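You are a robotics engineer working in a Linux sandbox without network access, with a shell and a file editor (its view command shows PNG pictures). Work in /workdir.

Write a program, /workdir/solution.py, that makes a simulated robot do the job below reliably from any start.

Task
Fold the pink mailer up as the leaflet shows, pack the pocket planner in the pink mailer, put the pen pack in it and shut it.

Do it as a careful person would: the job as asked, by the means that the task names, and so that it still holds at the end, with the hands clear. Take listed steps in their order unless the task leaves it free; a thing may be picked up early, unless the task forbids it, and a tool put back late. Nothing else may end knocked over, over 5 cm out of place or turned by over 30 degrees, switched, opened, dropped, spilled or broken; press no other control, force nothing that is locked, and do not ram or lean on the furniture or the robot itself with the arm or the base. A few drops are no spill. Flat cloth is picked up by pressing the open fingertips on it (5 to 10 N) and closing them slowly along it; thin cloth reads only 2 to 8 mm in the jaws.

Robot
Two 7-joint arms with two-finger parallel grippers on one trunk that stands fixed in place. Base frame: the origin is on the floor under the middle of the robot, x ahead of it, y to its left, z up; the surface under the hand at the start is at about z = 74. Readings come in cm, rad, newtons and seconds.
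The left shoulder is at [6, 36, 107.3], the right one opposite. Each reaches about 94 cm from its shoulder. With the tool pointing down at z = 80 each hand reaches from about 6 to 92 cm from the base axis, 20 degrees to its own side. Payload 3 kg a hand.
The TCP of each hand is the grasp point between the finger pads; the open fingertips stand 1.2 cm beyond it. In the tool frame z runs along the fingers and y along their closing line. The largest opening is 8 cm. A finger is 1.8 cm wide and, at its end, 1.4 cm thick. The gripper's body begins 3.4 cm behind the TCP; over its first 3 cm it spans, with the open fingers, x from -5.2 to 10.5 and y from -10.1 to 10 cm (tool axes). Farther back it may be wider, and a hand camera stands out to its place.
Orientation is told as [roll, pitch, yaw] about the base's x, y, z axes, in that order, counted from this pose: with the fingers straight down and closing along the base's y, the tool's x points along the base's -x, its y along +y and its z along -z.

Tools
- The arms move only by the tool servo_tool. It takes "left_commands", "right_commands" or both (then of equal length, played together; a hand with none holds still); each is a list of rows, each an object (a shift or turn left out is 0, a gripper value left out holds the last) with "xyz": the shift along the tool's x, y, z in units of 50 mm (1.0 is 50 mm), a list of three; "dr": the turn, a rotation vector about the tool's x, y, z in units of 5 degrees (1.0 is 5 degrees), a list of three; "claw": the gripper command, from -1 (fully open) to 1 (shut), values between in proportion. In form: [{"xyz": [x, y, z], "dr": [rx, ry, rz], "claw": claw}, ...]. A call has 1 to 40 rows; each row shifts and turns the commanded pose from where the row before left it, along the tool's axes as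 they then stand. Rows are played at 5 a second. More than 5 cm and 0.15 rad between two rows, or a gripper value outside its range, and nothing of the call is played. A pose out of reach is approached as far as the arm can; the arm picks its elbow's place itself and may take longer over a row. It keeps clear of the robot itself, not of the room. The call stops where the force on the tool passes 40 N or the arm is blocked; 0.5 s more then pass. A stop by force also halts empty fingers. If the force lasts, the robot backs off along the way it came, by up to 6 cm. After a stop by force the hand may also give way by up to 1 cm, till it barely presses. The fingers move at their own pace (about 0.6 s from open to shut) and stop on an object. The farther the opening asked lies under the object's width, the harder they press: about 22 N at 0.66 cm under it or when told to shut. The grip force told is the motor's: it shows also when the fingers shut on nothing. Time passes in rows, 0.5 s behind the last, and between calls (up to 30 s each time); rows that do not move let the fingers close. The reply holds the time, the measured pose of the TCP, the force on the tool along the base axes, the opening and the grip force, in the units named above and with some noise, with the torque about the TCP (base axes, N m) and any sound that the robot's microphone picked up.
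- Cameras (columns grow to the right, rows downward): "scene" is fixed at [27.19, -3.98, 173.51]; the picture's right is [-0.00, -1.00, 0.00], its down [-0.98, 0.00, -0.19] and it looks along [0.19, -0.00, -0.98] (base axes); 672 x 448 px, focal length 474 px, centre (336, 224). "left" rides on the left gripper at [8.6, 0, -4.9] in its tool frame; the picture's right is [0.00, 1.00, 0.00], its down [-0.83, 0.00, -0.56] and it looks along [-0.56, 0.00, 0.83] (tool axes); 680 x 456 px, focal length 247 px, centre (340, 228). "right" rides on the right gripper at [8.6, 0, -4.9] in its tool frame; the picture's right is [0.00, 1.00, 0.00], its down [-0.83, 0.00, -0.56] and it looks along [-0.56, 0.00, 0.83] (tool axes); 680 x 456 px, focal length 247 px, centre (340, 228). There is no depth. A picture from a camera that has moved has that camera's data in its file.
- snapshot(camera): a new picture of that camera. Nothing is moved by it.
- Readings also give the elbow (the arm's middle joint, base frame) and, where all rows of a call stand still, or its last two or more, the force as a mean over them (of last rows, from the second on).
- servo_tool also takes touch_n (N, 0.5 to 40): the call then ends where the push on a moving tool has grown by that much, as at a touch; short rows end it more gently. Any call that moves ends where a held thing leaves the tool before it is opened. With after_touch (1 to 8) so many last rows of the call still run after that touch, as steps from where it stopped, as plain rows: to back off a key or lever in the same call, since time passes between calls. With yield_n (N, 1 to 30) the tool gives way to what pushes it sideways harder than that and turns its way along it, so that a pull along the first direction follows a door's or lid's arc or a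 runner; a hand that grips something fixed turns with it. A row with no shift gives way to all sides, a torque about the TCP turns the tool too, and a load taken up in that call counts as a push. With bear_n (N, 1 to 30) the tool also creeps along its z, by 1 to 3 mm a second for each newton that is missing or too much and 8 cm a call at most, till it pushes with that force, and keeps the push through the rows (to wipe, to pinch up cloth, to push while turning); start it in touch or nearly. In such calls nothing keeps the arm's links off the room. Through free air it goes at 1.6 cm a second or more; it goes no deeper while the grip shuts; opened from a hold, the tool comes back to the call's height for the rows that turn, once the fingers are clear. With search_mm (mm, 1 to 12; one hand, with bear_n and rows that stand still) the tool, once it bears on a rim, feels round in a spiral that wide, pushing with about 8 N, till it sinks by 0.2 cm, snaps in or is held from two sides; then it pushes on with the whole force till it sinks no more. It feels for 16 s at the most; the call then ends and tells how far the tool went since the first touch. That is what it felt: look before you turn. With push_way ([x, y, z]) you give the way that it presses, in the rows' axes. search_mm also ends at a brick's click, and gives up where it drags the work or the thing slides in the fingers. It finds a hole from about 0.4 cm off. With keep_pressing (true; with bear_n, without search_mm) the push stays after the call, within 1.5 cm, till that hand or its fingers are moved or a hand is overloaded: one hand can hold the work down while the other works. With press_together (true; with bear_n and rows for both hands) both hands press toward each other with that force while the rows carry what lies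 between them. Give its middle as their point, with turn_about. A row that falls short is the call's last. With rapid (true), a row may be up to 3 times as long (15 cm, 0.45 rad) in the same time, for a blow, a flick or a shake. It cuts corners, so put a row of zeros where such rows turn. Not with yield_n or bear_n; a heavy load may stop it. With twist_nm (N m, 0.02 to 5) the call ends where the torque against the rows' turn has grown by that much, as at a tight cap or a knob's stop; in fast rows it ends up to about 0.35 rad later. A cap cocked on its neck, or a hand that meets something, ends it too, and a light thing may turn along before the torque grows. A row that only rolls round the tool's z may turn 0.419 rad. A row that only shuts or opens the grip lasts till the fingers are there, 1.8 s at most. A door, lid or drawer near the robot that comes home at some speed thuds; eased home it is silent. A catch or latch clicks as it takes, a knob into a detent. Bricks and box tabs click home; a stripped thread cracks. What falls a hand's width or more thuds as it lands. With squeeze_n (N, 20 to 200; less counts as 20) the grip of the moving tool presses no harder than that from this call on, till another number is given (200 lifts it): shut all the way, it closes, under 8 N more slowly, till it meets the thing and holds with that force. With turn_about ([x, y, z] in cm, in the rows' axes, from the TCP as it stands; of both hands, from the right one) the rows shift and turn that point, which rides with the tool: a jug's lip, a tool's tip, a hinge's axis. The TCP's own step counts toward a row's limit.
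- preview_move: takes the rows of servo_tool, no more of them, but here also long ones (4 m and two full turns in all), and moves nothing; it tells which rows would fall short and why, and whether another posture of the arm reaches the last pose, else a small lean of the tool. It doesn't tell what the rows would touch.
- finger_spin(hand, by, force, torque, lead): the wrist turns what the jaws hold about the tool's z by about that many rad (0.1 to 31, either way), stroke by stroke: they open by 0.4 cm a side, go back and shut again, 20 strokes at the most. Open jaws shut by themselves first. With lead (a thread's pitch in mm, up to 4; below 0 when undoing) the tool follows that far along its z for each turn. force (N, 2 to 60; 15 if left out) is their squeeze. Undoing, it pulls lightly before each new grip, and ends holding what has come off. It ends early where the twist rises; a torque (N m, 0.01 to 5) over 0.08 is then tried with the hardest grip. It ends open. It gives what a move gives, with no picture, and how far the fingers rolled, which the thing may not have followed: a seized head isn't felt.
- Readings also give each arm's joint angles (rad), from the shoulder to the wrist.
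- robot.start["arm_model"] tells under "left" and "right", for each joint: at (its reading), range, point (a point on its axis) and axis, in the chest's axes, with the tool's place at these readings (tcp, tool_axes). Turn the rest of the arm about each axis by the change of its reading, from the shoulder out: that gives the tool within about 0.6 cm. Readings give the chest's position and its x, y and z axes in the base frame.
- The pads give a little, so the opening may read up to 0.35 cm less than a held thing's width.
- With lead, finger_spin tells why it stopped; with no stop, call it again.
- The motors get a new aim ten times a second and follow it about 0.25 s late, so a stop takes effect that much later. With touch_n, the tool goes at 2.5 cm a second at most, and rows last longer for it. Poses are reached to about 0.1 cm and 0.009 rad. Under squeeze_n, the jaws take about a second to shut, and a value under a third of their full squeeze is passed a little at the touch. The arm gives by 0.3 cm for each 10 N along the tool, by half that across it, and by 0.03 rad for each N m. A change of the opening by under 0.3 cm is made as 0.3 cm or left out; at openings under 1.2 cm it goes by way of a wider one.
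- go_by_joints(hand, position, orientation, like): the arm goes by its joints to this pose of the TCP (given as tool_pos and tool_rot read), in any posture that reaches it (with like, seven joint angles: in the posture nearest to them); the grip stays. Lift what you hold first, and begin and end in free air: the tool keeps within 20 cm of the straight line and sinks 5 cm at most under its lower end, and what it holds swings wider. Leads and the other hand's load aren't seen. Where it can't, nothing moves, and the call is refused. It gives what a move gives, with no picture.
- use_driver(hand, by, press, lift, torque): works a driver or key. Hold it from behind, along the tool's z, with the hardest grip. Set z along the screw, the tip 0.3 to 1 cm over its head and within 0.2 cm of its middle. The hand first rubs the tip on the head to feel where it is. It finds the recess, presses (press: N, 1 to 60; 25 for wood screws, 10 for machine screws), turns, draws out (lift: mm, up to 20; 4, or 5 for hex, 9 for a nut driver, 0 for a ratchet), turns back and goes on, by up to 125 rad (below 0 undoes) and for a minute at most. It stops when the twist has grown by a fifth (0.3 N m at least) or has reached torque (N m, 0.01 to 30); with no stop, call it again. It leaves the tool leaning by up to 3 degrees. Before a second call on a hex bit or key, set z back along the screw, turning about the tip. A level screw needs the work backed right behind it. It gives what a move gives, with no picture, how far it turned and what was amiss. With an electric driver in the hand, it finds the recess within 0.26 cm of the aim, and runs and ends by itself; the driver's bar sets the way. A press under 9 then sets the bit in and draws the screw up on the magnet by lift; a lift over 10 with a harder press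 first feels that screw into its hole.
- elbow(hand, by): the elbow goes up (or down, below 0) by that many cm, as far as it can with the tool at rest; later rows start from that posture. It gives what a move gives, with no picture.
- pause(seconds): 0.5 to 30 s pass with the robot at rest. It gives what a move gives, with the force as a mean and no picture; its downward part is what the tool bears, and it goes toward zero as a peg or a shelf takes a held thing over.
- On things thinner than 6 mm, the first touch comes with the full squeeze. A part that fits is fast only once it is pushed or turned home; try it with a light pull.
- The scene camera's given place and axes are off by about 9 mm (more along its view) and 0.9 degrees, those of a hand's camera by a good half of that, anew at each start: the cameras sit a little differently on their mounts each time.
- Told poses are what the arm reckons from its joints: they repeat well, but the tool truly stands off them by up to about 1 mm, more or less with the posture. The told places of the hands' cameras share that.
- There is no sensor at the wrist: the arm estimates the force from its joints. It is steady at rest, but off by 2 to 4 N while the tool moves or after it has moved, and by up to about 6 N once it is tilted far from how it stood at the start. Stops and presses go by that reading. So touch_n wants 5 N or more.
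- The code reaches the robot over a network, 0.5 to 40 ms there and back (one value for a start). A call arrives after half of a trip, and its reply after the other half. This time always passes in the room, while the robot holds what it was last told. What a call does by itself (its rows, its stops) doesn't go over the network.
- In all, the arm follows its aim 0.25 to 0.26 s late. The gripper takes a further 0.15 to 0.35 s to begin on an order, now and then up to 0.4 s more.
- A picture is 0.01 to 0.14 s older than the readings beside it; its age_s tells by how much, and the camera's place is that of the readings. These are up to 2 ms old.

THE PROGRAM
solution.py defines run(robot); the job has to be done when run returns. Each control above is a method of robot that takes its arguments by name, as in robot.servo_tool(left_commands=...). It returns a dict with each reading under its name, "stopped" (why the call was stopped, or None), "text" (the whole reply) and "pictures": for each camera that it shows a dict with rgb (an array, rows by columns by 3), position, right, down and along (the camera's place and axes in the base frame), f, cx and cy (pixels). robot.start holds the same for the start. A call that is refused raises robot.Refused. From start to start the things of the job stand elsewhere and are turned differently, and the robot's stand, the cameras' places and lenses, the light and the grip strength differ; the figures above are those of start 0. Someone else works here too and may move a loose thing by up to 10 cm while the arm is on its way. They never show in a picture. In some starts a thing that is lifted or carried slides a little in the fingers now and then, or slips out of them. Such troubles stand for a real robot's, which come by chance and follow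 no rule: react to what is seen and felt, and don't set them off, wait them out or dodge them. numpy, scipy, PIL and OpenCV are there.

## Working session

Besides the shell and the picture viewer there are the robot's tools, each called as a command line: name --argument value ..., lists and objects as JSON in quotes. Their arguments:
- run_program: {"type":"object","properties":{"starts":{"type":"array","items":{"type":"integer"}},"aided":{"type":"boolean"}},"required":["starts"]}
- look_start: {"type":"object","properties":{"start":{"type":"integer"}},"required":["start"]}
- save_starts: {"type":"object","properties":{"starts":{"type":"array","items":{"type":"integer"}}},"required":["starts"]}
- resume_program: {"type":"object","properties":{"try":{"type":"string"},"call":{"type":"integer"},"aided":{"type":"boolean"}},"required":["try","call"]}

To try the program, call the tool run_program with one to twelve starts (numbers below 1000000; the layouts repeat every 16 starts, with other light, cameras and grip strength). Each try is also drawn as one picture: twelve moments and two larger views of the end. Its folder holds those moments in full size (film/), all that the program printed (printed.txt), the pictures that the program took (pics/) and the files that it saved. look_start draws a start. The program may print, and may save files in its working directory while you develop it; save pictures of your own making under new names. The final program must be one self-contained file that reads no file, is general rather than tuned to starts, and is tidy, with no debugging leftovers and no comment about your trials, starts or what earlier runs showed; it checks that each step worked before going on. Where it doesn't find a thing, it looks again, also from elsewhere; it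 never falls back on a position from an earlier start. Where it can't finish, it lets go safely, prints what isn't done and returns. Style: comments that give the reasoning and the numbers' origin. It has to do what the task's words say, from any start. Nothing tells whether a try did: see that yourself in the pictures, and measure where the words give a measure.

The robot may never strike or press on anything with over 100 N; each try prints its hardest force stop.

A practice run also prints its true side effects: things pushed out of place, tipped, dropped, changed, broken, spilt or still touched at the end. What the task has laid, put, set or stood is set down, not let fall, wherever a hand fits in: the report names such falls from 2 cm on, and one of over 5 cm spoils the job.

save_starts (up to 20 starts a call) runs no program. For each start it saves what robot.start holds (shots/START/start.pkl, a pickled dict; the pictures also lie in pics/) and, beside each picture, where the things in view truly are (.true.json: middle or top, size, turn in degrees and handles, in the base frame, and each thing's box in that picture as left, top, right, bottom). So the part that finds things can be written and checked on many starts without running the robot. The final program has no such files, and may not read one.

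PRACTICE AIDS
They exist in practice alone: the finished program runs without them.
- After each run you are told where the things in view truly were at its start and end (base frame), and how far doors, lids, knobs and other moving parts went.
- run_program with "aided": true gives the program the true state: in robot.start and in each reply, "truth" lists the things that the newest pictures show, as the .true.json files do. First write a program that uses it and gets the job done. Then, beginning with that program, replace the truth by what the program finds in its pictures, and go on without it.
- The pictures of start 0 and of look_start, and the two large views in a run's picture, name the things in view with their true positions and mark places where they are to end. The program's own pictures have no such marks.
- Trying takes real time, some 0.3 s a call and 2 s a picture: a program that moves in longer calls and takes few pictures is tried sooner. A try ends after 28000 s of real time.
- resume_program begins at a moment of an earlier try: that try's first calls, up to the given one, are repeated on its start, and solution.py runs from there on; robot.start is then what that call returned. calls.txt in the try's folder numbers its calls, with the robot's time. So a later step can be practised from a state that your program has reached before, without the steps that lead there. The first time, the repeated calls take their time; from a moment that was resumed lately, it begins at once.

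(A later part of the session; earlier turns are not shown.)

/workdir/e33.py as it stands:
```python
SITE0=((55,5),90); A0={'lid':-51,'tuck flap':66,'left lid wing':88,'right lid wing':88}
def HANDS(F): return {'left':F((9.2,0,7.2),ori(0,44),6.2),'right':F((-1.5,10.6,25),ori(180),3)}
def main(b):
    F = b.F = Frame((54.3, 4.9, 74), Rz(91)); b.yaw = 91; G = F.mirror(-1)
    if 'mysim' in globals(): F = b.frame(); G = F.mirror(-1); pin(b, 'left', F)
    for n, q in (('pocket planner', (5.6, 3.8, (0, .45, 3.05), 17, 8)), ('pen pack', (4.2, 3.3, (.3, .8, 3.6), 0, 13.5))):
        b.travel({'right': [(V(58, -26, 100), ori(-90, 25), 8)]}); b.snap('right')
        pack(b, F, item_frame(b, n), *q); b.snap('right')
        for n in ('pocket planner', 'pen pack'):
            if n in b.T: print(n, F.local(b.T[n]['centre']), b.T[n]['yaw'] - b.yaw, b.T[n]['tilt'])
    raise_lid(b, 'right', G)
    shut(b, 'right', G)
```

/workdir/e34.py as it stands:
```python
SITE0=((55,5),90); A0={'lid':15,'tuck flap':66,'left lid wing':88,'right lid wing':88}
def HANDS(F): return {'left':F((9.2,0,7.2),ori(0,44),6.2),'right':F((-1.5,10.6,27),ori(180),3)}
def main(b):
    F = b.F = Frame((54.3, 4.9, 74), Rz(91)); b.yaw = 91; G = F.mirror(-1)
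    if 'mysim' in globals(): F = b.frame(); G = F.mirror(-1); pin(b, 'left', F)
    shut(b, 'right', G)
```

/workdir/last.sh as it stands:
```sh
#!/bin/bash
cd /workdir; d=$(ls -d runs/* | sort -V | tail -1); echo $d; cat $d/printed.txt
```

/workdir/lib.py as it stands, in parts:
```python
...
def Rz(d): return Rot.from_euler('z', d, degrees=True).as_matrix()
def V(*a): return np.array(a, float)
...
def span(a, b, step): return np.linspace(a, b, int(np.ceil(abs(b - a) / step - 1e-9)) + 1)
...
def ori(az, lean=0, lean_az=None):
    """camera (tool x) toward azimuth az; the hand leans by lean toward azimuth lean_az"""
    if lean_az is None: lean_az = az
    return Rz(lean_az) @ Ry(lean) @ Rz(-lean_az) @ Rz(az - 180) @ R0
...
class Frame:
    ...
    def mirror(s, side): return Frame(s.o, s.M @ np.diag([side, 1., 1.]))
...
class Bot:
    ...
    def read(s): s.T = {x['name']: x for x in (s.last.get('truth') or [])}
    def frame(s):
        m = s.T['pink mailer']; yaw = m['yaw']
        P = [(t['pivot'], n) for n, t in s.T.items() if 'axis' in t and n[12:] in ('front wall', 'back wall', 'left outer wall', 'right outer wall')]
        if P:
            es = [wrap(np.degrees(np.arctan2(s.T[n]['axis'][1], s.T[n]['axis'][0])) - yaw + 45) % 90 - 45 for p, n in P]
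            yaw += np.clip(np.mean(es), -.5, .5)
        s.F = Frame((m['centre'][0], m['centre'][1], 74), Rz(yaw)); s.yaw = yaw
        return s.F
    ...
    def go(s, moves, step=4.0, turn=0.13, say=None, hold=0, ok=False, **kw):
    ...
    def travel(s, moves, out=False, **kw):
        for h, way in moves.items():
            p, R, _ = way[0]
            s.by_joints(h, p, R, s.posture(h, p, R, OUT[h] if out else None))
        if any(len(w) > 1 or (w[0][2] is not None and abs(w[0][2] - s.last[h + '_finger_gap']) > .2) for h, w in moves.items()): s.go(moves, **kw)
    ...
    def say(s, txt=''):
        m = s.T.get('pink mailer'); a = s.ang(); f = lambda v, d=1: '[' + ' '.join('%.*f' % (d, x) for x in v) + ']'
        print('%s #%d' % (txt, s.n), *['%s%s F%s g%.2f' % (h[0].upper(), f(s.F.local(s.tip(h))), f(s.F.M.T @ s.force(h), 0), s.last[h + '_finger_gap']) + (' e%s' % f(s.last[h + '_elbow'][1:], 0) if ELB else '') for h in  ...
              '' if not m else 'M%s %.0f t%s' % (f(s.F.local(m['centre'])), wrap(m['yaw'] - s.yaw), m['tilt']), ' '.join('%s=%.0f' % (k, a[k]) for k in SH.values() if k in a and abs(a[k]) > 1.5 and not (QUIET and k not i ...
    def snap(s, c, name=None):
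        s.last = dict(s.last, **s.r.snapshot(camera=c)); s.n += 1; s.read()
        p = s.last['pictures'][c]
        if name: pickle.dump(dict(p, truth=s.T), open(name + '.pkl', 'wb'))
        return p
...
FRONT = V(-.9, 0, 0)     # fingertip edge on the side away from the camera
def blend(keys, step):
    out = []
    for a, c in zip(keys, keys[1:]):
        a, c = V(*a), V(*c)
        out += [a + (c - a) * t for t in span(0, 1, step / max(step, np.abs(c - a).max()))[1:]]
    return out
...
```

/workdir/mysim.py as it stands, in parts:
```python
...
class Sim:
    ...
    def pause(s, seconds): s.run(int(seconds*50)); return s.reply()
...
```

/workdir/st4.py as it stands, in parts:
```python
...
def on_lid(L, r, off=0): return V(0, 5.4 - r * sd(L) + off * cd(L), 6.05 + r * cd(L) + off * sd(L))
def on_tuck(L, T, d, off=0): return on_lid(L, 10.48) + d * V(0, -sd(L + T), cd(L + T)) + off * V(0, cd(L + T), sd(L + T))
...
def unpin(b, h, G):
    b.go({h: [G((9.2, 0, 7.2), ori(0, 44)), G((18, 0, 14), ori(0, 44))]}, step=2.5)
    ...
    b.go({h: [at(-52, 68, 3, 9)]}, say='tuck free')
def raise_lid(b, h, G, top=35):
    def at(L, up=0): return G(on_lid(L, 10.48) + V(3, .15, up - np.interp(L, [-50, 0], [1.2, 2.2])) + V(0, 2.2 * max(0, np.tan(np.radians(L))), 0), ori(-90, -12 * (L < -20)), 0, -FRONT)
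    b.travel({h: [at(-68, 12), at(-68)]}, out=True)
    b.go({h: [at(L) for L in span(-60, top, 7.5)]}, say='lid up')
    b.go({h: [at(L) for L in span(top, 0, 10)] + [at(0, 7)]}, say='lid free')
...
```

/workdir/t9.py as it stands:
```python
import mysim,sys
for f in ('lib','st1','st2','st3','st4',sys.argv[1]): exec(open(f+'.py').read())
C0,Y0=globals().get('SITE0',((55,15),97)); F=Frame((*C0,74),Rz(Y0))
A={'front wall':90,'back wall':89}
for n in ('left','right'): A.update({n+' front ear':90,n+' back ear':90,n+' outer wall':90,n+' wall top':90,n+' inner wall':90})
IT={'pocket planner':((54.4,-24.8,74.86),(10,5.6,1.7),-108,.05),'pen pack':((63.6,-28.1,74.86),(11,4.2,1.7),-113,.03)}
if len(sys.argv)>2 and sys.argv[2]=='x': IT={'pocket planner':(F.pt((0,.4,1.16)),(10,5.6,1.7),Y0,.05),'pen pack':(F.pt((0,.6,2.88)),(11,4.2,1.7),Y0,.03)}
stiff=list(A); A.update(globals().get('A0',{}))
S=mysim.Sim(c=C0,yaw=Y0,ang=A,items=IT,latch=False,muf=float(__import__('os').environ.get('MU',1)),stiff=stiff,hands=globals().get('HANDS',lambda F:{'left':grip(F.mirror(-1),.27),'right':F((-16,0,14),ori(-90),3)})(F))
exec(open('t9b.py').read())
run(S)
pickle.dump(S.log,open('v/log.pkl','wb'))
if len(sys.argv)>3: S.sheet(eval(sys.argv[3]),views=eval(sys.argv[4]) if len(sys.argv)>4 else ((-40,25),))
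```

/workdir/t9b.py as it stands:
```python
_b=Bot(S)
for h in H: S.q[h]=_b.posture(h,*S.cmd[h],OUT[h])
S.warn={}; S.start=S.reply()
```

View /workdir/v/a.png

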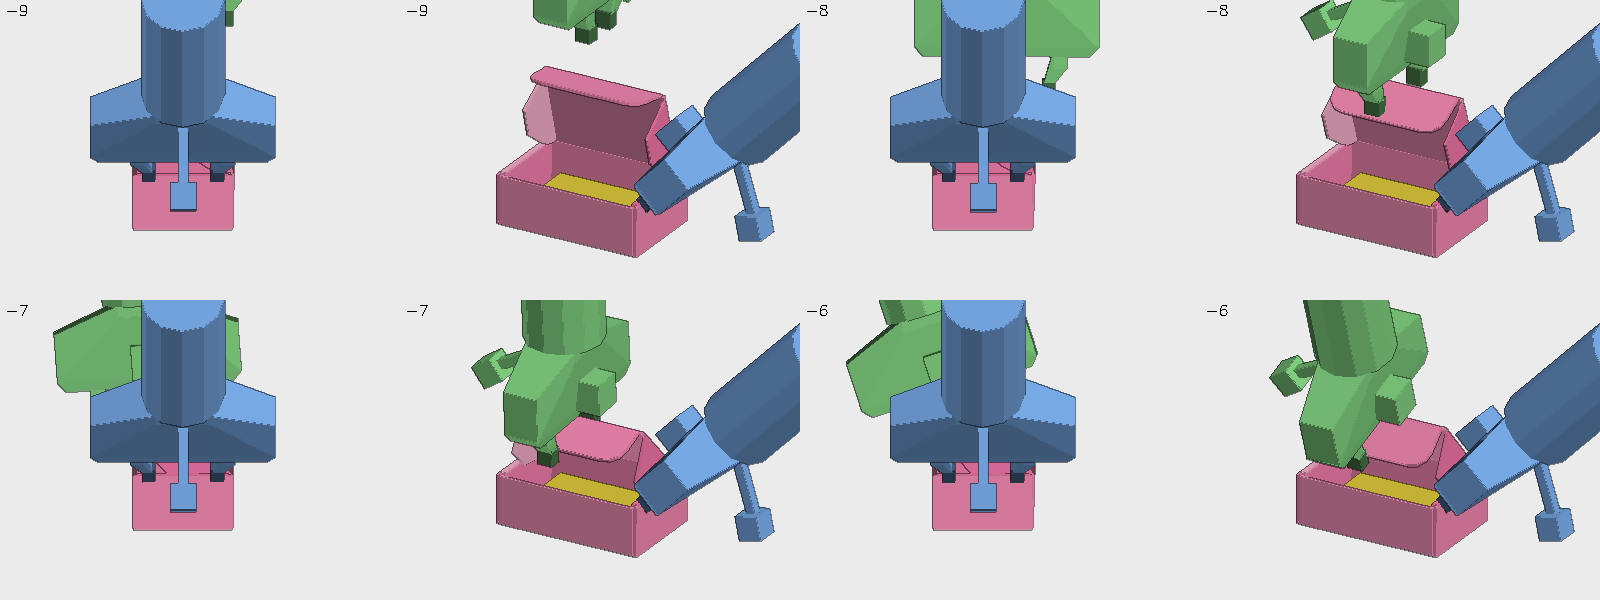

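```bash
cd /workdir && python - <<'E'
s=open('st4.py').read()
i=s.index('def raise_lid')
s=s[:i]+'''def raise_lid(b, h, G, top=80):
    def at(L, up=0):
        p = on_lid(L, 8.28, .145) if L > 0 else on_lid(L, 10.48) + V(0, .145, -np.interp(L, [-50, 0], [1.2, 2.2]))
        return G(p + V(3, 0, up), ori(-90, np.interp(L, [-30, -10], [-12, 0])), 0, -FRONT)
    b.travel({h: [at(-68, 12), at(-68)]}, out=True)
    b.go({h: [at(L) for L in span(-60, 30, 7.5)]}, say='lid up')
    b.go({h: [at(L) for L in span(35, top, 5)]}, say='lid over', touch_n=12)
    b.pause(4); b.say()
    b.go({h: [at(L) for L in span(top, 35, 5)] + [at(35, 4)]}, say='lid free')
def shut(b, h, G, L0=45, T0=66, d=3.1):
    def tuck(L, T, out=0): return G(on_tuck(L, T, d, .145 + out) + V(3, 0, 0), ori(-90, 4), 0, FRONT)
    def lid(L, up=0): return G(on_lid(L, 8.8, .145) + V(3, 0, up), ori(-90), 0, -FRONT)
    b.go({h: [tuck(L0 - 20, T0, 1), tuck(L0 - 10, T0), tuck(L0, T0)]}, say='on tuck')
    b.go({h: [tuck(*q) for q in blend([(L0, T0), (L0 + 4, 90), (54, 114)], 4)]}, say='folded', ok=True)
    b.go({h: [tuck(*q) for q in blend([(54, 114), (62, 114), (69, 104)], 2)]}, say='entered', ok=True)
    b.go({h: [tuck(69, 104, 1), tuck(55, 100, 1.5), lid(45, 1.5), lid(60)]}, step=1.5, say='let tuck', ok=True)
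    b.go({h: [lid(L) for L in span(63, 92, 3)]}, hold=2, say='down', ok=True)
    b.pause(5); b.say()
    b.go({h: [lid(90, u) for u in (1, 2, 12)]}, say='off')
'''
open('st4.py','w').write(s)
s=open('e34.py').read()
s=s.replace("'lid':15","'lid':-51").replace("    shut(","    raise_lid(b, 'right', G); shut(")
open('e34.py','w').write(s)
E
for mu in .8 .4; do ALL=1 MU=$mu python t9.py e34 x "[-11,-9,-8,-7,-6,-5,-4,-1]" "((-140,15),)" 2>&1 | cut -c1-260; done
```

```text
pinned #3 L[9.0 -0.0 6.0] F[1 -0 6] g6.20 R[-1.5 10.6 27.0] F[-0 -0 0] g3.00 M[-0.0 -0.0 0.1] 0 t0 L=-53 T=66 lW=88 rW=88
pinned #4 L[9.0 -0.0 6.0] F[2 -0 19] g6.20 R[-1.5 10.6 27.0] F[-0 -0 0] g3.00 M[-0.0 -0.0 0.1] 0 t0 L=-53 T=66 lW=88 rW=88
pinned #5 L[9.0 -0.0 6.0] F[2 -0 23] g6.20 R[-1.5 10.6 27.0] F[-0 -0 0] g3.00 M[-0.0 -0.0 0.1] 0 t0 L=-53 T=66 lW=88 rW=88
  NOTE 8 touch {right tip1|tuck flap  0.1, right tip-1|tuck flap  0.2, lid|right tip1  0.3, lid|right tip-1  0.6, lid|right mid1  0.2, lid|right mid-1  0.5}
lid up #8 L[9.0 -0.0 6.0] F[2 -0 23] g6.19 R[-3.0 2.3 13.3] F[-0 0 1] g-0.14 M[-0.0 -0.0 0.1] 0 t0 L=30 T=66 lW=88 rW=88
  NOTE 9 touch {lid|right tip1  0.4, lid|right tip-1  0.3, right inner wall|right lid wing  0.2}
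lid over #9 L[9.0 -0.0 6.0] F[2 -0 23] g6.19 R[-3.0 -1.8 7.7] F[-0 -1 1] g-0.14 M[-0.0 -0.0 0.1] 0 t0 L=80 T=66 lW=88 rW=88
 #10 L[9.0 -0.0 6.0] F[2 -0 23] g6.20 R[-3.0 -1.8 7.7] F[-0 -1 1] g-0.15 M[-0.0 -0.0 0.1] 0 t0 L=80 T=66 lW=88 rW=88
  NOTE 11 touch {lid|right tip1  0.5, lid|right tip-1  0.5, right inner wall|right lid wing  0}
lid free #11 L[9.0 -0.0 6.0] F[2 -0 23] g6.20 R[-3.0 1.7 16.9] F[0 0 0] g-0.14 M[-0.0 -0.0 0.1] 0 t0 L=46 T=66 lW=88 rW=88
  NOTE 12 touch {right inner wall|right lid wing  0}
on tuck #12 L[9.0 -0.0 6.0] F[2 -0 23] g6.20 R[-3.0 -5.9 12.4] F[-0 -0 -0] g-0.14 M[-0.0 -0.0 0.1] 0 t0 L=46 T=66 lW=88 rW=88
  NOTE 13 touch {right inner wall|right lid wing  0.1, right tip1|tuck flap  0.3, right tip-1|tuck flap  3.7}
folded #13 L[9.0 0.0 5.9] F[3 -1 19] g6.19 R[-3.0 -4.8 9.2] F[-2 -3 1] g-0.15 M[-0.1 0.1 0.1] -1 t0 L=58 T=103 lW=88 rW=88
  NOTE 14 touch {right tip-1|tuck flap  3.6, right inner wall|right lid wing  0.2, front wall|tuck flap  1.0}
entered #14 L[9.0 0.0 5.8] F[3 -0 18] g6.20 R[-3.0 -5.8 6.7] F[0 -0 -0] g-0.14 M[-0.2 0.3 0.1] -2 t0 L=66 T=101 lW=88 rW=88
  NOTE 15 touch {front wall|tuck flap  1.0, right inner wall|right lid wing  0.1}
let tuck #15 L[9.0 0.0 5.8] F[3 -0 17] g6.20 R[-3.0 -1.2 10.6] F[-0 -0 -0] g-0.14 M[-0.2 0.3 0.1] -2 t0 L=65 T=101 lW=88 rW=88
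  NOTE 16 touch {front wall|tuck flap  1.4, right inner wall|right lid wing  0, lid|right tip1  2.2, lid|right tip-1  1.0}
down #16 L[9.0 0.0 5.8] F[3 -1 17] g6.20 R[-3.0 -2.5 5.9] F[0 -0 1] g-0.14 M[-0.2 0.3 0.1] -2 t0 L=92 T=87 lW=88 rW=88
 #17 L[9.0 0.0 5.8] F[3 -1 17] g6.20 R[-3.0 -2.5 5.9] F[-0 -0 1] g-0.14 M[-0.2 0.3 0.1] -2 t0 L=93 T=87 lW=88 rW=88
  NOTE 18 touch {front wall|tuck flap  0.6}
off #18 L[9.0 0.0 5.8] F[3 -1 17] g6.20 R[-3.0 -2.5 18.2] F[-0 -0 0] g-0.14 M[-0.2 0.3 0.1] -2 t0 L=91 T=88 lW=88 rW=88
pinned #3 L[9.0 0.0 5.9] F[1 0 2] g6.20 R[-1.5 10.6 27.0] F[-0 -0 0] g3.00 M[-0.2 -0.0 0.1] -0 t0 L=-53 T=66 lW=88 rW=88
pinned #4 L[9.0 -0.0 5.2] F[0 -0 0] g6.20 R[-1.5 10.6 27.0] F[-0 -0 0] g3.00 M[-0.7 -0.0 0.1] -0 t0 L=-53 T=66 lW=88 rW=88
pinned #5 L[9.0 -0.0 4.7] F[0 -0 0] g6.20 R[-1.5 10.6 27.0] F[-0 -0 0] g3.00 M[-0.7 -0.0 0.1] -0 t0 L=-53 T=66 lW=88 rW=88
  NOTE 8 touch {right tip1|tuck flap  0.2, lid|right tip1  0.6, lid|right tip-1  0.7, right tip-1|tuck flap  1.1}
lid up #8 L[9.0 -0.0 4.7] F[-0 0 0] g6.20 R[-3.0 2.3 13.3] F[-0 0 0] g-0.14 M[-0.3 -12.0 0.1] 4 t0 L=-49 T=67 lW=88 rW=88
  NOTE 9 touch {right tip-1|tuck flap  1.0, right body|tuck flap  1.4, right mid-1|tuck flap  1.6}
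lid over #9 L[9.0 -0.0 4.7] F[0 -0 0] g6.20 R[-3.0 -1.8 7.6] F[-0 0 0] g-0.14 M[-0.7 -17.9 0.1] 0 t0 L=-54 T=66 lW=88 rW=88
 #10 L[9.0 -0.0 4.7] F[-0 -0 0] g6.20 R[-3.0 -1.8 7.6] F[0 -0 -0] g-0.14 M[-0.7 -17.9 0.1] 0 t0 L=-53 T=66 lW=88 rW=88
lid free #11 L[9.0 -0.0 4.7] F[-0 -0 0] g6.20 R[-3.0 1.7 16.9] F[0 0 0] g-0.14 M[-0.7 -17.9 0.1] 0 t0 L=-53 T=66 lW=88 rW=88
  NOTE 12 touch {right body|tuck flap  0.4}
on tuck #12 L[9.0 -0.0 4.7] F[-0 -0 0] g6.20 R[-3.0 -5.9 12.4] F[-0 0 0] g-0.14 M[-0.6 -21.1 0.1] 2 t0 L=-56 T=69 lW=88 rW=88
  NOTE 13 touch {right body|tuck flap  1.5, right tip-1|tuck flap  0.8, right mid-1|tuck flap  0.6}
folded #13 L[9.0 -0.0 4.7] F[0 0 0] g6.20 R[-3.0 -4.7 9.2] F[-0 1 1] g-0.14 M[-0.5 -21.7 0.1] 2 t0 L=-75 T=80 lW=88 rW=88
  NOTE 14 touch {right body|tuck flap  2.0, right mid-1|tuck flap  2.4}
entered #14 L[9.0 -0.0 4.7] F[-0 -0 0] g6.20 R[-3.0 -5.8 6.7] F[0 1 1] g-0.14 M[-0.8 -25.6 1.1] 0 t10 L=-77 T=75 lW=88 rW=88
  NOTE 15 touch {right body|tuck flap  1.2, right mid-1|tuck flap  1.2, right cam|tuck flap  1.1}
let tuck #15 L[9.0 -0.0 4.7] F[0 -0 0] g6.20 R[-3.0 -1.2 10.6] F[-0 -0 -0] g-0.14 M[-0.8 -26.5 0.1] 0 t0 L=-53 T=66 lW=88 rW=88
  NOTE 16 touch {right cam|tuck flap  1.4}
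down #16 L[9.0 -0.0 4.7] F[0 -0 0] g6.20 R[-3.0 -2.5 5.9] F[-0 0 0] g-0.14 M[-0.8 -27.5 0.1] 1 t0 L=-53 T=69 lW=88 rW=88
 #17 L[9.0 -0.0 4.7] F[-0 -0 0] g6.20 R[-3.0 -2.5 5.9] F[-0 0 0] g-0.14 M[-0.8 -27.5 0.1] 1 t0 L=-53 T=67 lW=88 rW=88
off #18 L[9.0 -0.0 4.7] F[-0 0 0] g6.20 R[-3.0 -2.5 18.2] F[-0 -0 0] g-0.14 M[-0.8 -27.5 0.1] 1 t0 L=-53 T=66 lW=88 rW=88
```

View /workdir/v/a.png

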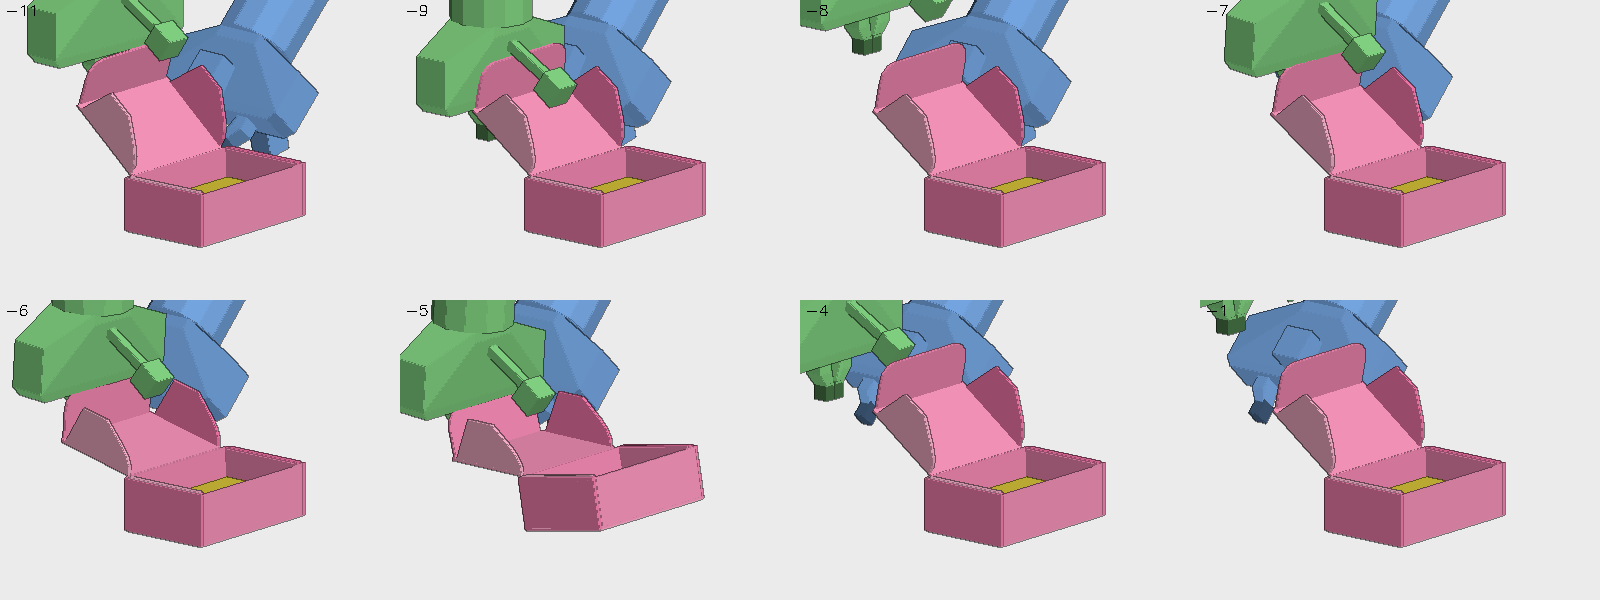

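```bash
cd /workdir && sed -i "s/    shut(b, 'right', G)/    b.snap('right'); shut(b, 'right', G); unpin(b, 'left', F); b.snap('right'); b.pause(10); b.snap('left'); b.say('end')/; s/    raise_lid(b, 'right', G)/    unpin(b, 'left', F); F = b.frame(); G = F.mirror(-1); pin(b, 'left', F, 20); raise_lid(b, 'right', G)/" e33.py && MU=.8 python t9.py e33 n 2>&1 | cut -c1-200 | tail -22; cat lib.py st1.py st2.py st3.py st4.py e33.py > solution.py; tail -2 runs/073_start1/calls.txt
```

```text
gripped #29 L[9.0 0.0 6.0] F[2 0 23] g6.20 R[-36.9 -8.0 0.7] F[-0 -0 -0] g4.17 M[-0.0 -0.0 0.1] -0 t0 L=-53 T=66 lW=88 rW=88
lifted #30 L[9.0 0.0 6.0] F[2 0 23] g6.20 R[-36.9 -8.0 16.7] F[-0 0 -0] g4.16 M[-0.0 -0.0 0.1] -0 t0 L=-53 T=66 lW=88 rW=88
in #34 L[9.0 0.0 6.0] F[2 0 23] g6.20 R[-3.0 0.8 3.5] F[0 -0 -0] g4.15 M[-0.0 -0.0 0.1] -0 t0 L=-53 T=66 lW=88 rW=88
open #35 L[9.0 0.0 6.0] F[2 0 23] g6.20 R[-3.0 0.8 3.5] F[-0 -0 0] g4.90 M[-0.0 -0.0 0.1] -0 t0 L=-53 T=66 lW=88 rW=88
out #36 L[9.0 0.0 6.0] F[2 0 23] g6.20 R[-5.0 0.8 17.5] F[-0 0 0] g4.90 M[-0.0 -0.0 0.1] -0 t0 L=-53 T=66 lW=88 rW=88
pocket planner [-0.23  0.44  1.14] -181.04719334586161 0
pen pack [0.24 0.87 2.85] -181.52560013579023 0
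pinned #41 L[9.0 -0.0 6.0] F[1 -0 6] g6.20 R[-5.0 0.8 17.5] F[-0 0 0] g4.90 M[-0.0 -0.0 0.1] 0 t0 L=-53 T=66 lW=88 rW=88
pinned #42 L[9.0 -0.0 6.0] F[2 -0 16] g6.20 R[-5.0 0.8 17.5] F[0 -0 0] g4.90 M[-0.0 -0.0 0.1] 0 t0 L=-53 T=66 lW=88 rW=88
  NOTE 46 touch {lid|right mid1  0.5, lid|right mid-1  0.6}
lid up #46 L[9.0 -0.0 6.0] F[2 -0 16] g6.20 R[-3.0 2.3 13.3] F[-0 0 1] g-0.14 M[-0.0 -0.0 0.1] 0 t0 L=30 T=66 lW=88 rW=88
lid over #47 L[9.0 -0.0 6.0] F[2 -0 16] g6.20 R[-3.0 -1.8 7.7] F[-0 -1 1] g-0.14 M[-0.0 -0.0 0.1] 0 t0 L=80 T=66 lW=88 rW=88
 #48 L[9.0 -0.0 6.0] F[2 -0 16] g6.20 R[-3.0 -1.8 7.7] F[-0 -1 1] g-0.15 M[-0.0 -0.0 0.1] -0 t0 L=80 T=66 lW=88 rW=88
lid free #49 L[9.0 0.0 6.0] F[2 0 16] g6.20 R[-3.0 1.7 16.9] F[0 0 0] g-0.14 M[-0.0 -0.0 0.1] -0 t0 L=46 T=66 lW=88 rW=88
on tuck #51 L[9.0 0.0 6.0] F[2 0 16] g6.20 R[-3.0 -5.9 12.4] F[0 -0 -0] g-0.14 M[-0.0 -0.0 0.1] -0 t0 L=46 T=66 lW=88 rW=88
folded #52 L[9.0 0.0 5.9] F[2 -0 13] g6.20 R[-3.1 -4.8 9.2] F[-3 -3 1] g-0.15 M[-0.1 0.2 0.1] -1 t0 L=58 T=103 lW=88 rW=88
entered #53 L[9.0 0.0 5.9] F[2 -0 13] g6.20 R[-3.0 -5.8 6.7] F[0 -0 -0] g-0.14 M[-0.2 0.3 0.1] -2 t0 L=66 T=101 lW=88 rW=88
let tuck #54 L[9.0 0.0 5.9] F[2 -0 12] g6.20 R[-3.0 -1.2 10.6] F[0 -0 -0] g-0.14 M[-0.2 0.3 0.1] -2 t0 L=65 T=101 lW=88 rW=88
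down #55 L[9.0 0.0 5.8] F[2 -0 12] g6.20 R[-3.0 -2.5 5.9] F[0 -0 1] g-0.14 M[-0.2 0.2 0.1] -2 t0 L=93 T=87 lW=88 rW=88
 #56 L[9.0 0.0 5.8] F[2 -0 12] g6.20 R[-3.0 -2.5 5.9] F[-0 -0 1] g-0.14 M[-0.2 0.2 0.1] -2 t0 L=93 T=87 lW=88 rW=88
off #57 L[9.0 0.0 5.8] F[2 -0 12] g6.20 R[-3.0 -2.5 18.2] F[0 -0 0] g-0.14 M[-0.2 0.2 0.1] -2 t0 L=91 T=88 lW=88 rW=88
end #61 L[18.0 0.0 14.0] F[0 0 0] g6.20 R[-3.0 -2.5 18.2] F[0 0 0] g-0.14 M[-0.2 0.2 0.1] -2 t0 L=91 T=89 lW=88 rW=88
196 483.2 s servo_tool
197 483.2 s snapshot
```

resume_program --try "073_start1" --call 197 --aided true

```text
start 1: the program ran to its end; ended at 593 s after 57 calls; force stops 0; side effects: none; picture: runs/074_start1/film.png
truly, at the start (base frame, cm): pink mailer middle [54.0, 7.7, 74.1], turned 6.0 degrees; pocket planner middle [54.4, -24.8, 75.2], turned -108.0 degrees; pink mailer inside top [54.0, 8.1, 74.3], turned 6.0 degrees; pen pack middle [63.6, -28.1, 75.2], turned -113.0 degrees; pink mailer back wall middle [53.1, 16.1, 74.1], turned to -0.0 degrees (shut 90.0, open 0.0); pink mailer lid middle [52.2, 24.2, 74.1], turned to -0.0 degrees (shut 90.0, open 0.0); pink mailer left back ear middle [42.3, 14.7, 74.1], turned to 0.0 degrees (shut 90.0, open 0.0); pink mailer right back ear middle [63.9, 17.1, 74.1], turned to 0.0 degrees (shut 90.0, open 0.0); pink mailer left lid wing middle [42.4, 23.2, 74.1], turned to 0.0 degrees (shut 90.0, open 0.0); pink mailer right lid wing middle [62.0, 25.3, 74.1], turned to 0.0 degrees (shut 90.0, open 0.0); pink mailer left outer wall middle [42.3, 6.4, 74.1], turned to -0.0 degrees (shut 90.0, open 0.0); pink mailer tuck flap middle [51.3, 32.0, 74.1], turned to -0.0 degrees (shut 90.0, open 0.0); pink mailer right outer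 wall middle [65.8, 9.1, 74.1], turned to -0.0 degrees (shut 90.0, open 0.0); pink mailer left wall top middle [39.0, 6.1, 74.1], turned to 0.0 degrees (shut 90.0, open 0.0); pink mailer front wall middle [54.9, -0.5, 74.1], turned to 0.0 degrees (shut 90.0, open 0.0); pink mailer right wall top middle [69.0, 9.4, 74.1], turned to 0.0 degrees (shut 90.0, open 0.0)
truly, at the end (base frame, cm): pink mailer middle [51.9, 3.5, 74.1], turned 77.0 degrees; pocket planner middle [51.3, 3.5, 75.1], turned -103.0 degrees; pink mailer inside top [51.5, 3.6, 74.3], turned 77.0 degrees; pen pack middle [51.0, 4.2, 76.8], turned -103.0 degrees; pink mailer tuck flap middle [54.8, 2.9, 88.0], turned to 70.6 degrees (shut 90.0, open 0.0); pink mailer lid middle [49.5, 4.1, 84.4], turned to 35.5 degrees (shut 90.0, open 0.0); pink mailer right lid wing middle [53.0, 11.3, 83.2], turned to 87.1 degrees (shut 90.0, open 0.0); pink mailer left lid wing middle [49.5, -3.9, 83.2], turned to 87.8 degrees (shut 90.0, open 0.0); pink mailer right wall top middle [53.8, 11.8, 80.1], turned to 89.9 degrees (shut 90.0, open 0.0); pink mailer left wall top middle [50.0, -4.8, 80.1], turned to 87.6 degrees (shut 90.0, open 0.0); pink mailer front wall middle [57.2, 2.3, 77.1], turned to 90.1 degrees (shut 90.0, open 0.0); pink mailer right outer wall middle [53.9, 12.2, 77.1], turned to 89.5 degrees (shut 90.0, open 0.0); pink mailer right inner wall middle [53.7, 11.5, 77.2], turned to 89.4 degrees (shut 90.0, open 0.0); pink mailer left inner wall middle [50.1, -4.4, 77.2], turned to 91.7 degrees (shut 90.0, open 0.0); pink mailer left outer wall middle [50.0, -5.1, 77.1], turned to 89.5 degrees (shut 90.0, open 0.0); pink mailer back wall middle [46.6, 4.7, 77.1], turned to 89.2 degrees (shut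 90.0, open 0.0)
truly, parts that move: pink mailer back wall turns from 90 (shut) to 0 (open) degrees: -0 at the start, -0 to 91.3 on the way, 89.2 at the end; pink mailer lid turns from 90 (shut) to 0 (open) degrees: -0 at the start, -88.7 to 78.3 on the way, 35.5 at the end; pink mailer left back ear turns from 90 (shut) to 0 (open) degrees: 0 at the start, 0 to 89.5 on the way, 89.5 at the end; pink mailer right back ear turns from 90 (shut) to 0 (open) degrees: 0 at the start, 0 to 90.1 on the way, 90 at the end; pink mailer left lid wing turns from 90 (shut) to 0 (open) degrees: 0 at the start, -3.9 to 150.4 on the way, 87.8 at the end; pink mailer right lid wing turns from 90 (shut) to 0 (open) degrees: 0 at the start, -1.1 to 149 on the way, 87.1 at the end; pink mailer left outer wall turns from 90 (shut) to 0 (open) degrees: -0 at the start, -0 to 89.5 on the way, 89.5 at the end; pink mailer tuck flap turns from 90 (shut) to 0 (open) degrees: -0 at the start, -0 to 124.5 on the way, 70.6 at the end
.15 R[-5.6 0.4 18.3] F[1 0 -0] g6.26 M[-0.0 -0.1 0.1] 0 t0 L=-51 T=66 lW=88 rW=87
pocket planner [-0.19  0.6   1.1 ] -180.0 0
pen pack [-33.16  -8.72   1.2 ] -204.0 0
gripped #24 L[9.3 -0.2 5.6] F[2 1 12] g6.15 R[-36.2 -7.3 1.0] F[0 1 -0] g4.05 M[-0.1 -0.1 0.1] 0 t0 L=-51 T=66 lW=88 rW=87
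lifted #25 L[9.3 -0.2 5.6] F[2 0 11] g6.15 R[-36.2 -7.3 17.0] F[0 1 -2] g4.05 M[-0.1 -0.1 0.1] 0 t0 L=-51 T=66 lW=88 rW=87
in #29 L[9.4 -0.2 5.5] F[2 1 11] g6.15 R[-3.0 0.9 3.5] F[-1 1 -1] g4.05 M[-0.1 -0.1 0.1] 0 t0 L=-51 T=66 lW=88 rW=87
open #30 L[9.4 -0.2 5.5] F[2 1 10] g6.15 R[-3.0 0.8 3.4] F[-1 1 -0] g4.85 M[-0.1 -0.1 0.1] 0 t0 L=-51 T=66 lW=88 rW=87
out #31 L[9.4 -0.2 5.5] F[2 1 10] g6.15 R[-5.0 0.8 17.5] F[-1 1 -1] g4.85 M[-0.1 -0.1 0.1] 0 t0 L=-51 T=66 lW=88 rW=87
pocket planner [-0.29  0.61  1.1 ] -180.0 0
pen pack [0.42 0.99 2.8 ] -180.0 0
pinned #36 L[9.0 -0.1 6.1] F[-0 1 5] g6.15 R[-4.7 0.8 17.5] F[0 0 -0] g4.85 M[0.0 0.0 0.1] -0 t0 L=-51 T=66 lW=88 rW=87
pinned #37 L[9.0 -0.1 5.9] F[1 1 14] g6.15 R[-4.7 0.9 17.5] F[0 0 -0] g4.85 M[0.0 0.0 0.1] -0 t0 L=-51 T=66 lW=88 rW=87
pinned #38 L[9.1 -0.1 5.9] F[1 2 17] g6.15 R[-4.7 0.9 17.5] F[0 0 -0] g4.85 M[0.0 0.0 0.1] -0 t0 L=-51 T=66 lW=88 rW=87
lid up #42 L[9.2 -0.1 5.8] F[3 1 13] g6.15 R[-3.0 2.3 13.3] F[-1 2 0] g0.00 M[-0.1 0.0 0.1] -0 t0 L=27 T=66 lW=88 rW=87
lid over #43 L[9.1 -0.1 5.8] F[3 1 14] g6.15 R[-3.0 -1.8 7.7] F[-1 -1 1] g0.00 M[-0.1 0.0 0.1] -0 t0 L=78 T=66 lW=89 rW=89
 #44 L[9.1 -0.1 5.8] F[3 0 13] g6.15 R[-3.0 -1.8 7.7] F[-1 -0 1] g0.00 M[-0.1 0.0 0.1] -0 t0 L=78 T=66 lW=89 rW=89
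lid free #45 L[9.1 -0.1 5.8] F[2 0 12] g6.15 R[-3.0 1.7 16.9] F[1 2 -2] g0.00 M[-0.1 0.0 0.1] -0 t0 L=43 T=66 lW=88 rW=89
on tuck #47 L[9.1 -0.1 5.8] F[3 1 14] g6.15 R[-3.0 -5.9 12.4] F[-0 1 -1] g0.00  L=44 T=66 lW=88 rW=89
folded #48 L[9.1 -0.1 5.6] F[2 -1 9] g6.13 R[-3.0 -4.8 9.2] F[-1 -1 2] g0.00  L=55 T=100 lW=88 rW=89
entered #49 L[9.1 -0.1 5.6] F[1 -1 9] g6.15 R[-3.0 -5.8 6.7] F[-0 -1 1] g0.00  L=66 T=94 lW=88 rW=89
let tuck #50 L[9.1 -0.0 5.5] F[0 1 7] g6.15 R[-3.1 -1.2 10.7] F[-3 -0 0] g0.00  L=37 T=124 lW=88 rW=88
down #51 L[9.1 0.0 5.5] F[2 2 6] g6.19 R[-3.2 -2.8 6.1] F[-6 -4 5] g0.00  L=68 T=110 lW=88 rW=89
 #52 L[9.1 0.0 5.4] F[3 3 5] g6.19 R[-3.2 -2.8 6.1] F[-6 -3 4] g0.00  L=68 T=110 lW=88 rW=89
off #53 L[9.1 0.0 5.4] F[2 2 6] g6.19 R[-3.0 -2.4 18.2] F[0 1 -1] g0.00  L=36 T=71 lW=88 rW=88
end #57 L[18.0 -0.0 14.0] F[-1 1 -2] g6.15 R[-3.0 -2.5 18.2] F[0 1 0] g0.00 M[-1.2 2.4 0.1] -14 t0 L=36 T=71 lW=88 rW=87
```

```bash
cd /workdir && ./last.sh | head -12 | cut -c1-200; ls runs/074_start1/pics; python - <<'E'
import cv2,glob,numpy as np
f=sorted(glob.glob('/workdir/runs/074_start1/pics/*.png'))[-4:]
print(f)
im=[cv2.imread(x) for x in f]
cv2.imwrite('/workdir/v/a.png',np.vstack([np.hstack(im[:2]),np.hstack(im[2:])]))
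E
```

```text
runs/074_start1
gripped #8 L[9.4 -0.2 5.6] F[3 1 13] g6.15 R[-33.2 1.7 1.3] F[0 0 -1] g5.54 M[-0.0 -0.1 0.1] 0 t0 L=-51 T=66 lW=88 rW=87
lifted #9 L[9.4 -0.2 5.6] F[3 0 12] g6.15 R[-33.3 1.7 17.2] F[1 0 -2] g5.54 M[-0.0 -0.1 0.1] 0 t0 L=-51 T=66 lW=88 rW=87
in #13 L[9.4 -0.2 5.6] F[3 0 12] g6.15 R[-3.6 0.5 4.3] F[0 1 -1] g5.54 M[-0.0 -0.1 0.1] 0 t0 L=-51 T=66 lW=88 rW=87
open #14 L[9.3 -0.2 5.6] F[3 0 13] g6.15 R[-3.6 0.5 4.3] F[0 1 0] g6.26 M[-0.0 -0.1 0.1] 0 t0 L=-51 T=66 lW=88 rW=87
out #15 L[9.3 -0.2 5.6] F[3 0 12] g6.15 R[-5.6 0.4 18.3] F[1 0 -0] g6.26 M[-0.0 -0.1 0.1] 0 t0 L=-51 T=66 lW=88 rW=87
pocket planner [-0.19  0.6   1.1 ] -180.0 0
pen pack [-33.16  -8.72   1.2 ] -204.0 0
gripped #24 L[9.3 -0.2 5.6] F[2 1 12] g6.15 R[-36.2 -7.3 1.0] F[0 1 -0] g4.05 M[-0.1 -0.1 0.1] 0 t0 L=-51 T=66 lW=88 rW=87
lifted #25 L[9.3 -0.2 5.6] F[2 0 11] g6.15 R[-36.2 -7.3 17.0] F[0 1 -2] g4.05 M[-0.1 -0.1 0.1] 0 t0 L=-51 T=66 lW=88 rW=87
in #29 L[9.4 -0.2 5.5] F[2 1 11] g6.15 R[-3.0 0.9 3.5] F[-1 1 -1] g4.05 M[-0.1 -0.1 0.1] 0 t0 L=-51 T=66 lW=88 rW=87
open #30 L[9.4 -0.2 5.5] F[2 1 10] g6.15 R[-3.0 0.8 3.4] F[-1 1 -0] g4.85 M[-0.1 -0.1 0.1] 0 t0 L=-51 T=66 lW=88 rW=87
244_right.json
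244_right.png
248_right.json
248_right.png
261_right.json
261_right.png
265_right.json
265_right.png
277_right.json
277_right.png
292_right.json
292_right.png
302_right.json
302_right.png
305_left.json
305_left.png
['/workdir/runs/074_start1/pics/277_right.png', '/workdir/runs/074_start1/pics/292_right.png', '/workdir/runs/074_start1/pics/302_right.png', '/workdir/runs/074_start1/pics/305_left.png']
```

View /workdir/v/a.png

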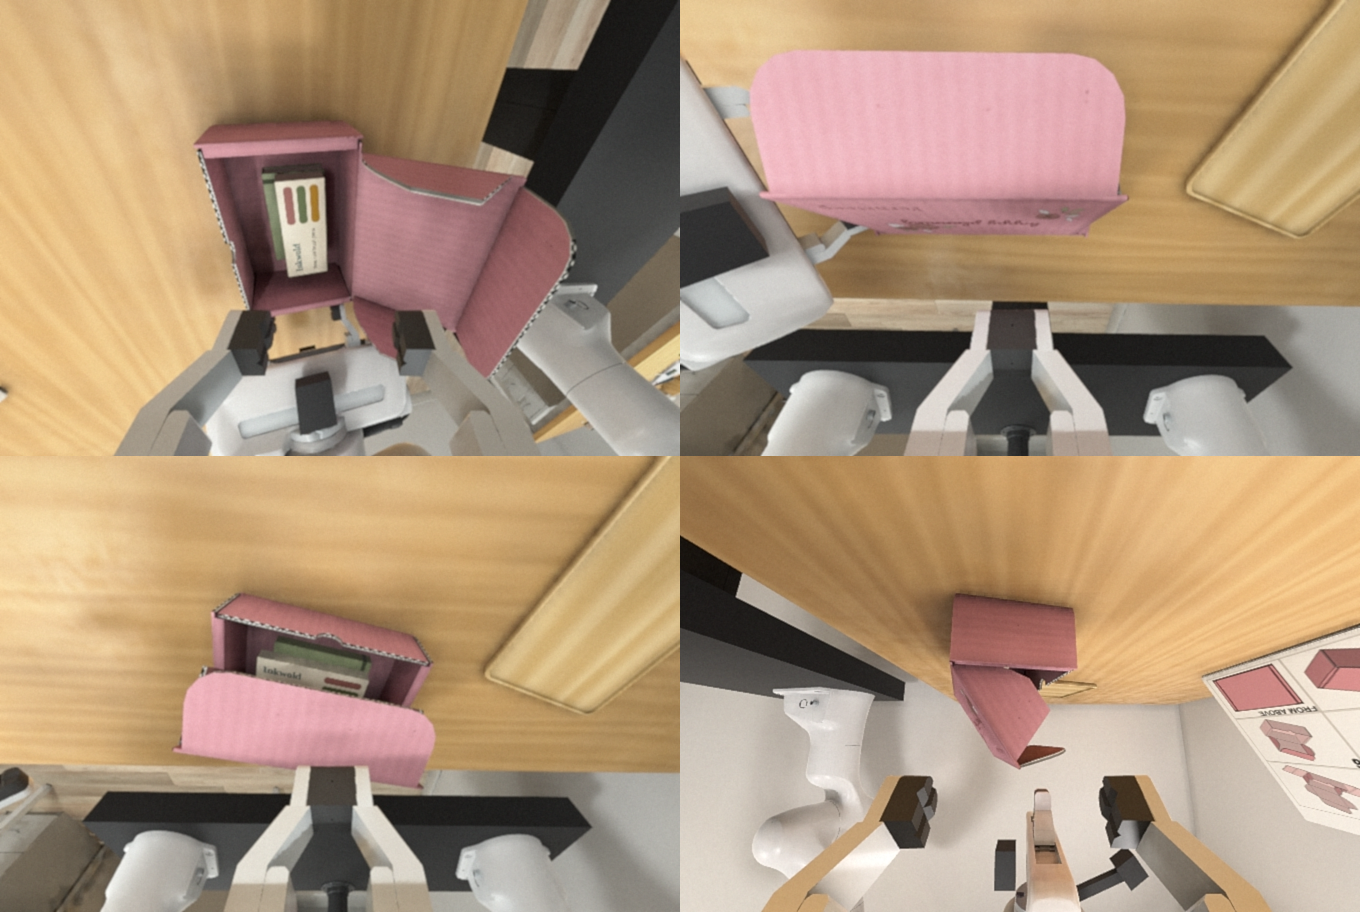

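```bash
cd /workdir && python - <<'E'
s=open('st4.py').read()
i=s.index('def shut')
s=s[:i]+'''def back_stop(b, h, G):
    def at(out, up=0): return G((0, 5.55 + out, 5.1 + up), ori(90, 25), 7, FRONT)
    b.travel({h: [at(6, 14), at(1.5)]}, out=True)
    b.go({h: [at(-.1)]}, step=.6, say='backed')
    return [at(2), at(6, 14)]
def shut(b, h, G, L0=44, T0=66, d=3.1, Tin=118):
    def tuck(L, T, out=0): return G(on_tuck(L, T, d, .145 + out), ori(-90, 4), 0, FRONT)
    def lid(L, up=0): return G(on_lid(L, 8.8, .145) + V(0, 0, up), ori(-90), 0, -FRONT)
    b.go({h: [tuck(L0 - 20, T0, 1), tuck(L0 - 10, T0), tuck(L0, T0)]}, say='on tuck')
    b.go({h: [tuck(*q) for q in blend([(L0, T0), (L0 + 4, 90), (52, Tin)], 4)]}, say='folded', ok=True)
    b.go({h: [tuck(*q) for q in blend([(52, Tin), (62, Tin - 2)], 2)]}, say='entered', ok=True)
    b.go({h: [tuck(*q) for q in blend([(62, Tin - 2), (70, 106)], 2)]}, say='entered', ok=True)
    b.go({h: [tuck(69, 104, 1), tuck(55, 100, 1.5), lid(45, 1.5), lid(60)]}, step=1.5, say='let tuck', ok=True)
    b.go({h: [lid(L) for L in span(63, 92, 3)]}, hold=2, say='down', ok=True)
    b.pause(5); b.say()
    b.go({h: [lid(90, u) for u in (1, 2, 12)]}, say='off')
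'''
open('st4.py','w').write(s)
E
cat > e34.py <<'E'
SITE0=((55,5),90); A0={'lid':44,'tuck flap':66,'left lid wing':88,'right lid wing':88}
def HANDS(F): return {'left':F((9.2,0,7.2),ori(0,44),6.2),'right':F((-3,1.7,16.9),ori(-90),0)}
def main(b):
    F = b.F = Frame((54.2, 4.8, 74), Rz(91)); b.yaw = 91
    b.go({'right': [F((-3, -3, 19), ori(-90))]}); unpin(b, 'left', F); b.snap('left'); F = b.frame(); G = F.mirror(-1)
    away = back_stop(b, 'left', F)
    shut(b, 'right', G); b.go({'left': away}); b.snap('right'); b.pause(10); b.snap('left'); b.say('end')
E
ALL=1 MU=.8 python t9.py e34 x 2>&1 | cut -c1-260;  cat lib.py st1.py st2.py st3.py st4.py e34.py > solution.py; sed -n '238,246p' runs/074_start1/calls.txt
```

```text
  JOINTS 6 left [ 0.26  0.23  0.11  2.26 -0.47  0.92 -0.2 ] [ 0.26  0.23  0.11  2.26 -0.47  0.92 -0.2 ] [ 20.34  31.23 136.25] None 0.08 touch {left wrist|right body  4.8} WARN {arms -0.0}
  JOINTS 7 left [ 1.11  0.06 -0.58  2.51 -0.86  0.63  0.83] [ 1.11  0.06 -0.58  2.51 -0.86  0.63  0.83] [ 13.85  30.22 138.47] None 0.00 touch {left wrist|right body  12.3} WARN {arms -0.4, hands 2.0}
  JOINTS 8 left [ 1.97 -0.18 -1.27  2.58 -1.08  0.5   1.61] [ 1.97 -0.19 -1.27  2.58 -1.08  0.51  1.61] [ 14.6   36.12 138.81] None 0.00  WARN {arms 2.4}
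backed #10 L[0.0 6.3 4.7] F[0 0 0] g7.00 R[-3.1 -2.2 19.0] F[0 -0 0] g-0.14 M[-0.0 -0.1 0.1] -0 t0 L=47 T=66 lW=88 rW=88
on tuck #11 L[-0.0 6.3 4.7] F[0 0 0] g7.00 R[-0.0 -5.7 12.6] F[0 -0 -0] g-0.14 M[-0.0 -0.2 0.1] -0 t0 L=47 T=66 lW=88 rW=88
  NOTE 12 touch {right tip1|tuck flap  1.3, right tip-1|tuck flap  1.3}
folded #12 L[0.0 6.4 4.7] F[0 4 0] g7.00 R[0.0 -4.5 9.5] F[0 -5 2] g-0.14 M[-0.0 -0.2 0.1] -0 t0 L=55 T=116 lW=88 rW=88
  NOTE 13 touch {right tip1|tuck flap  1.3, right tip-1|tuck flap  1.3}
entered #13 L[-0.0 6.4 4.7] F[-0 4 0] g7.00 R[0.0 -5.1 7.9] F[0 -5 2] g-0.14 M[-0.0 -0.1 0.1] -0 t0 L=65 T=114 lW=88 rW=88
  NOTE 14 touch {right tip1|tuck flap  1.2, right tip-1|tuck flap  1.3}
entered #14 L[-0.0 6.3 4.7] F[-0 3 0] g7.00 R[0.0 -5.8 6.5] F[0 -4 1] g-0.14 M[-0.0 -0.1 0.1] -0 t0 L=72 T=104 lW=88 rW=88
  NOTE 15 touch {right tip1|tuck flap  0.9, right tip-1|tuck flap  0.9, front wall|tuck flap  1.0} WARN {arms 1.2, hands 1.8}
let tuck #15 L[-0.0 6.3 4.7] F[-0 0 -0] g7.00 R[0.0 -1.2 10.6] F[-0 -0 -0] g-0.14 M[-0.0 -0.2 0.1] 0 t0 L=73 T=100 lW=88 rW=88
  NOTE 16 touch {front wall|tuck flap  1.3, lid|right tip1  0.7, lid|right tip-1  0.9} WARN {arms 0.5, hands 1.3}
down #16 L[0.0 6.3 4.7] F[0 -0 -0] g7.00 R[-0.0 -2.5 5.9] F[-0 -0 1] g-0.14 M[-0.0 -0.1 0.1] -0 t0 L=92 T=87 lW=88 rW=88
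 #17 L[0.0 6.3 4.7] F[0 -0 -0] g7.00 R[-0.0 -2.5 5.9] F[-0 -0 1] g-0.14 M[-0.0 -0.1 0.1] -0 t0 L=92 T=87 lW=88 rW=88
  NOTE 18 touch {front wall|tuck flap  1.0} WARN {arms 1.0, hands 1.5}
off #18 L[0.0 6.3 4.7] F[0 -0 -0] g7.00 R[-0.0 -2.5 18.2] F[-0 0 0] g-0.14 M[-0.0 -0.2 0.1] -0 t0 L=91 T=89 lW=88 rW=88
  NOTE 19 touch {front wall|tuck flap  0.7}
end #22 L[-0.0 12.4 18.7] F[-0 0 0] g7.00 R[-0.0 -2.5 18.2] F[0 -0 0] g-0.14 M[-0.0 -0.2 0.1] -0 t0 L=90 T=89 lW=88 rW=88
238 546.6 s servo_tool
239 549.8 s servo_tool
240 553.3 s servo_tool
241 557.8 s pause
242 560.5 s servo_tool
243 560.5 s snapshot
244 561.9 s servo_tool
245 564.8 s servo_tool
246 567.1 s servo_tool
```

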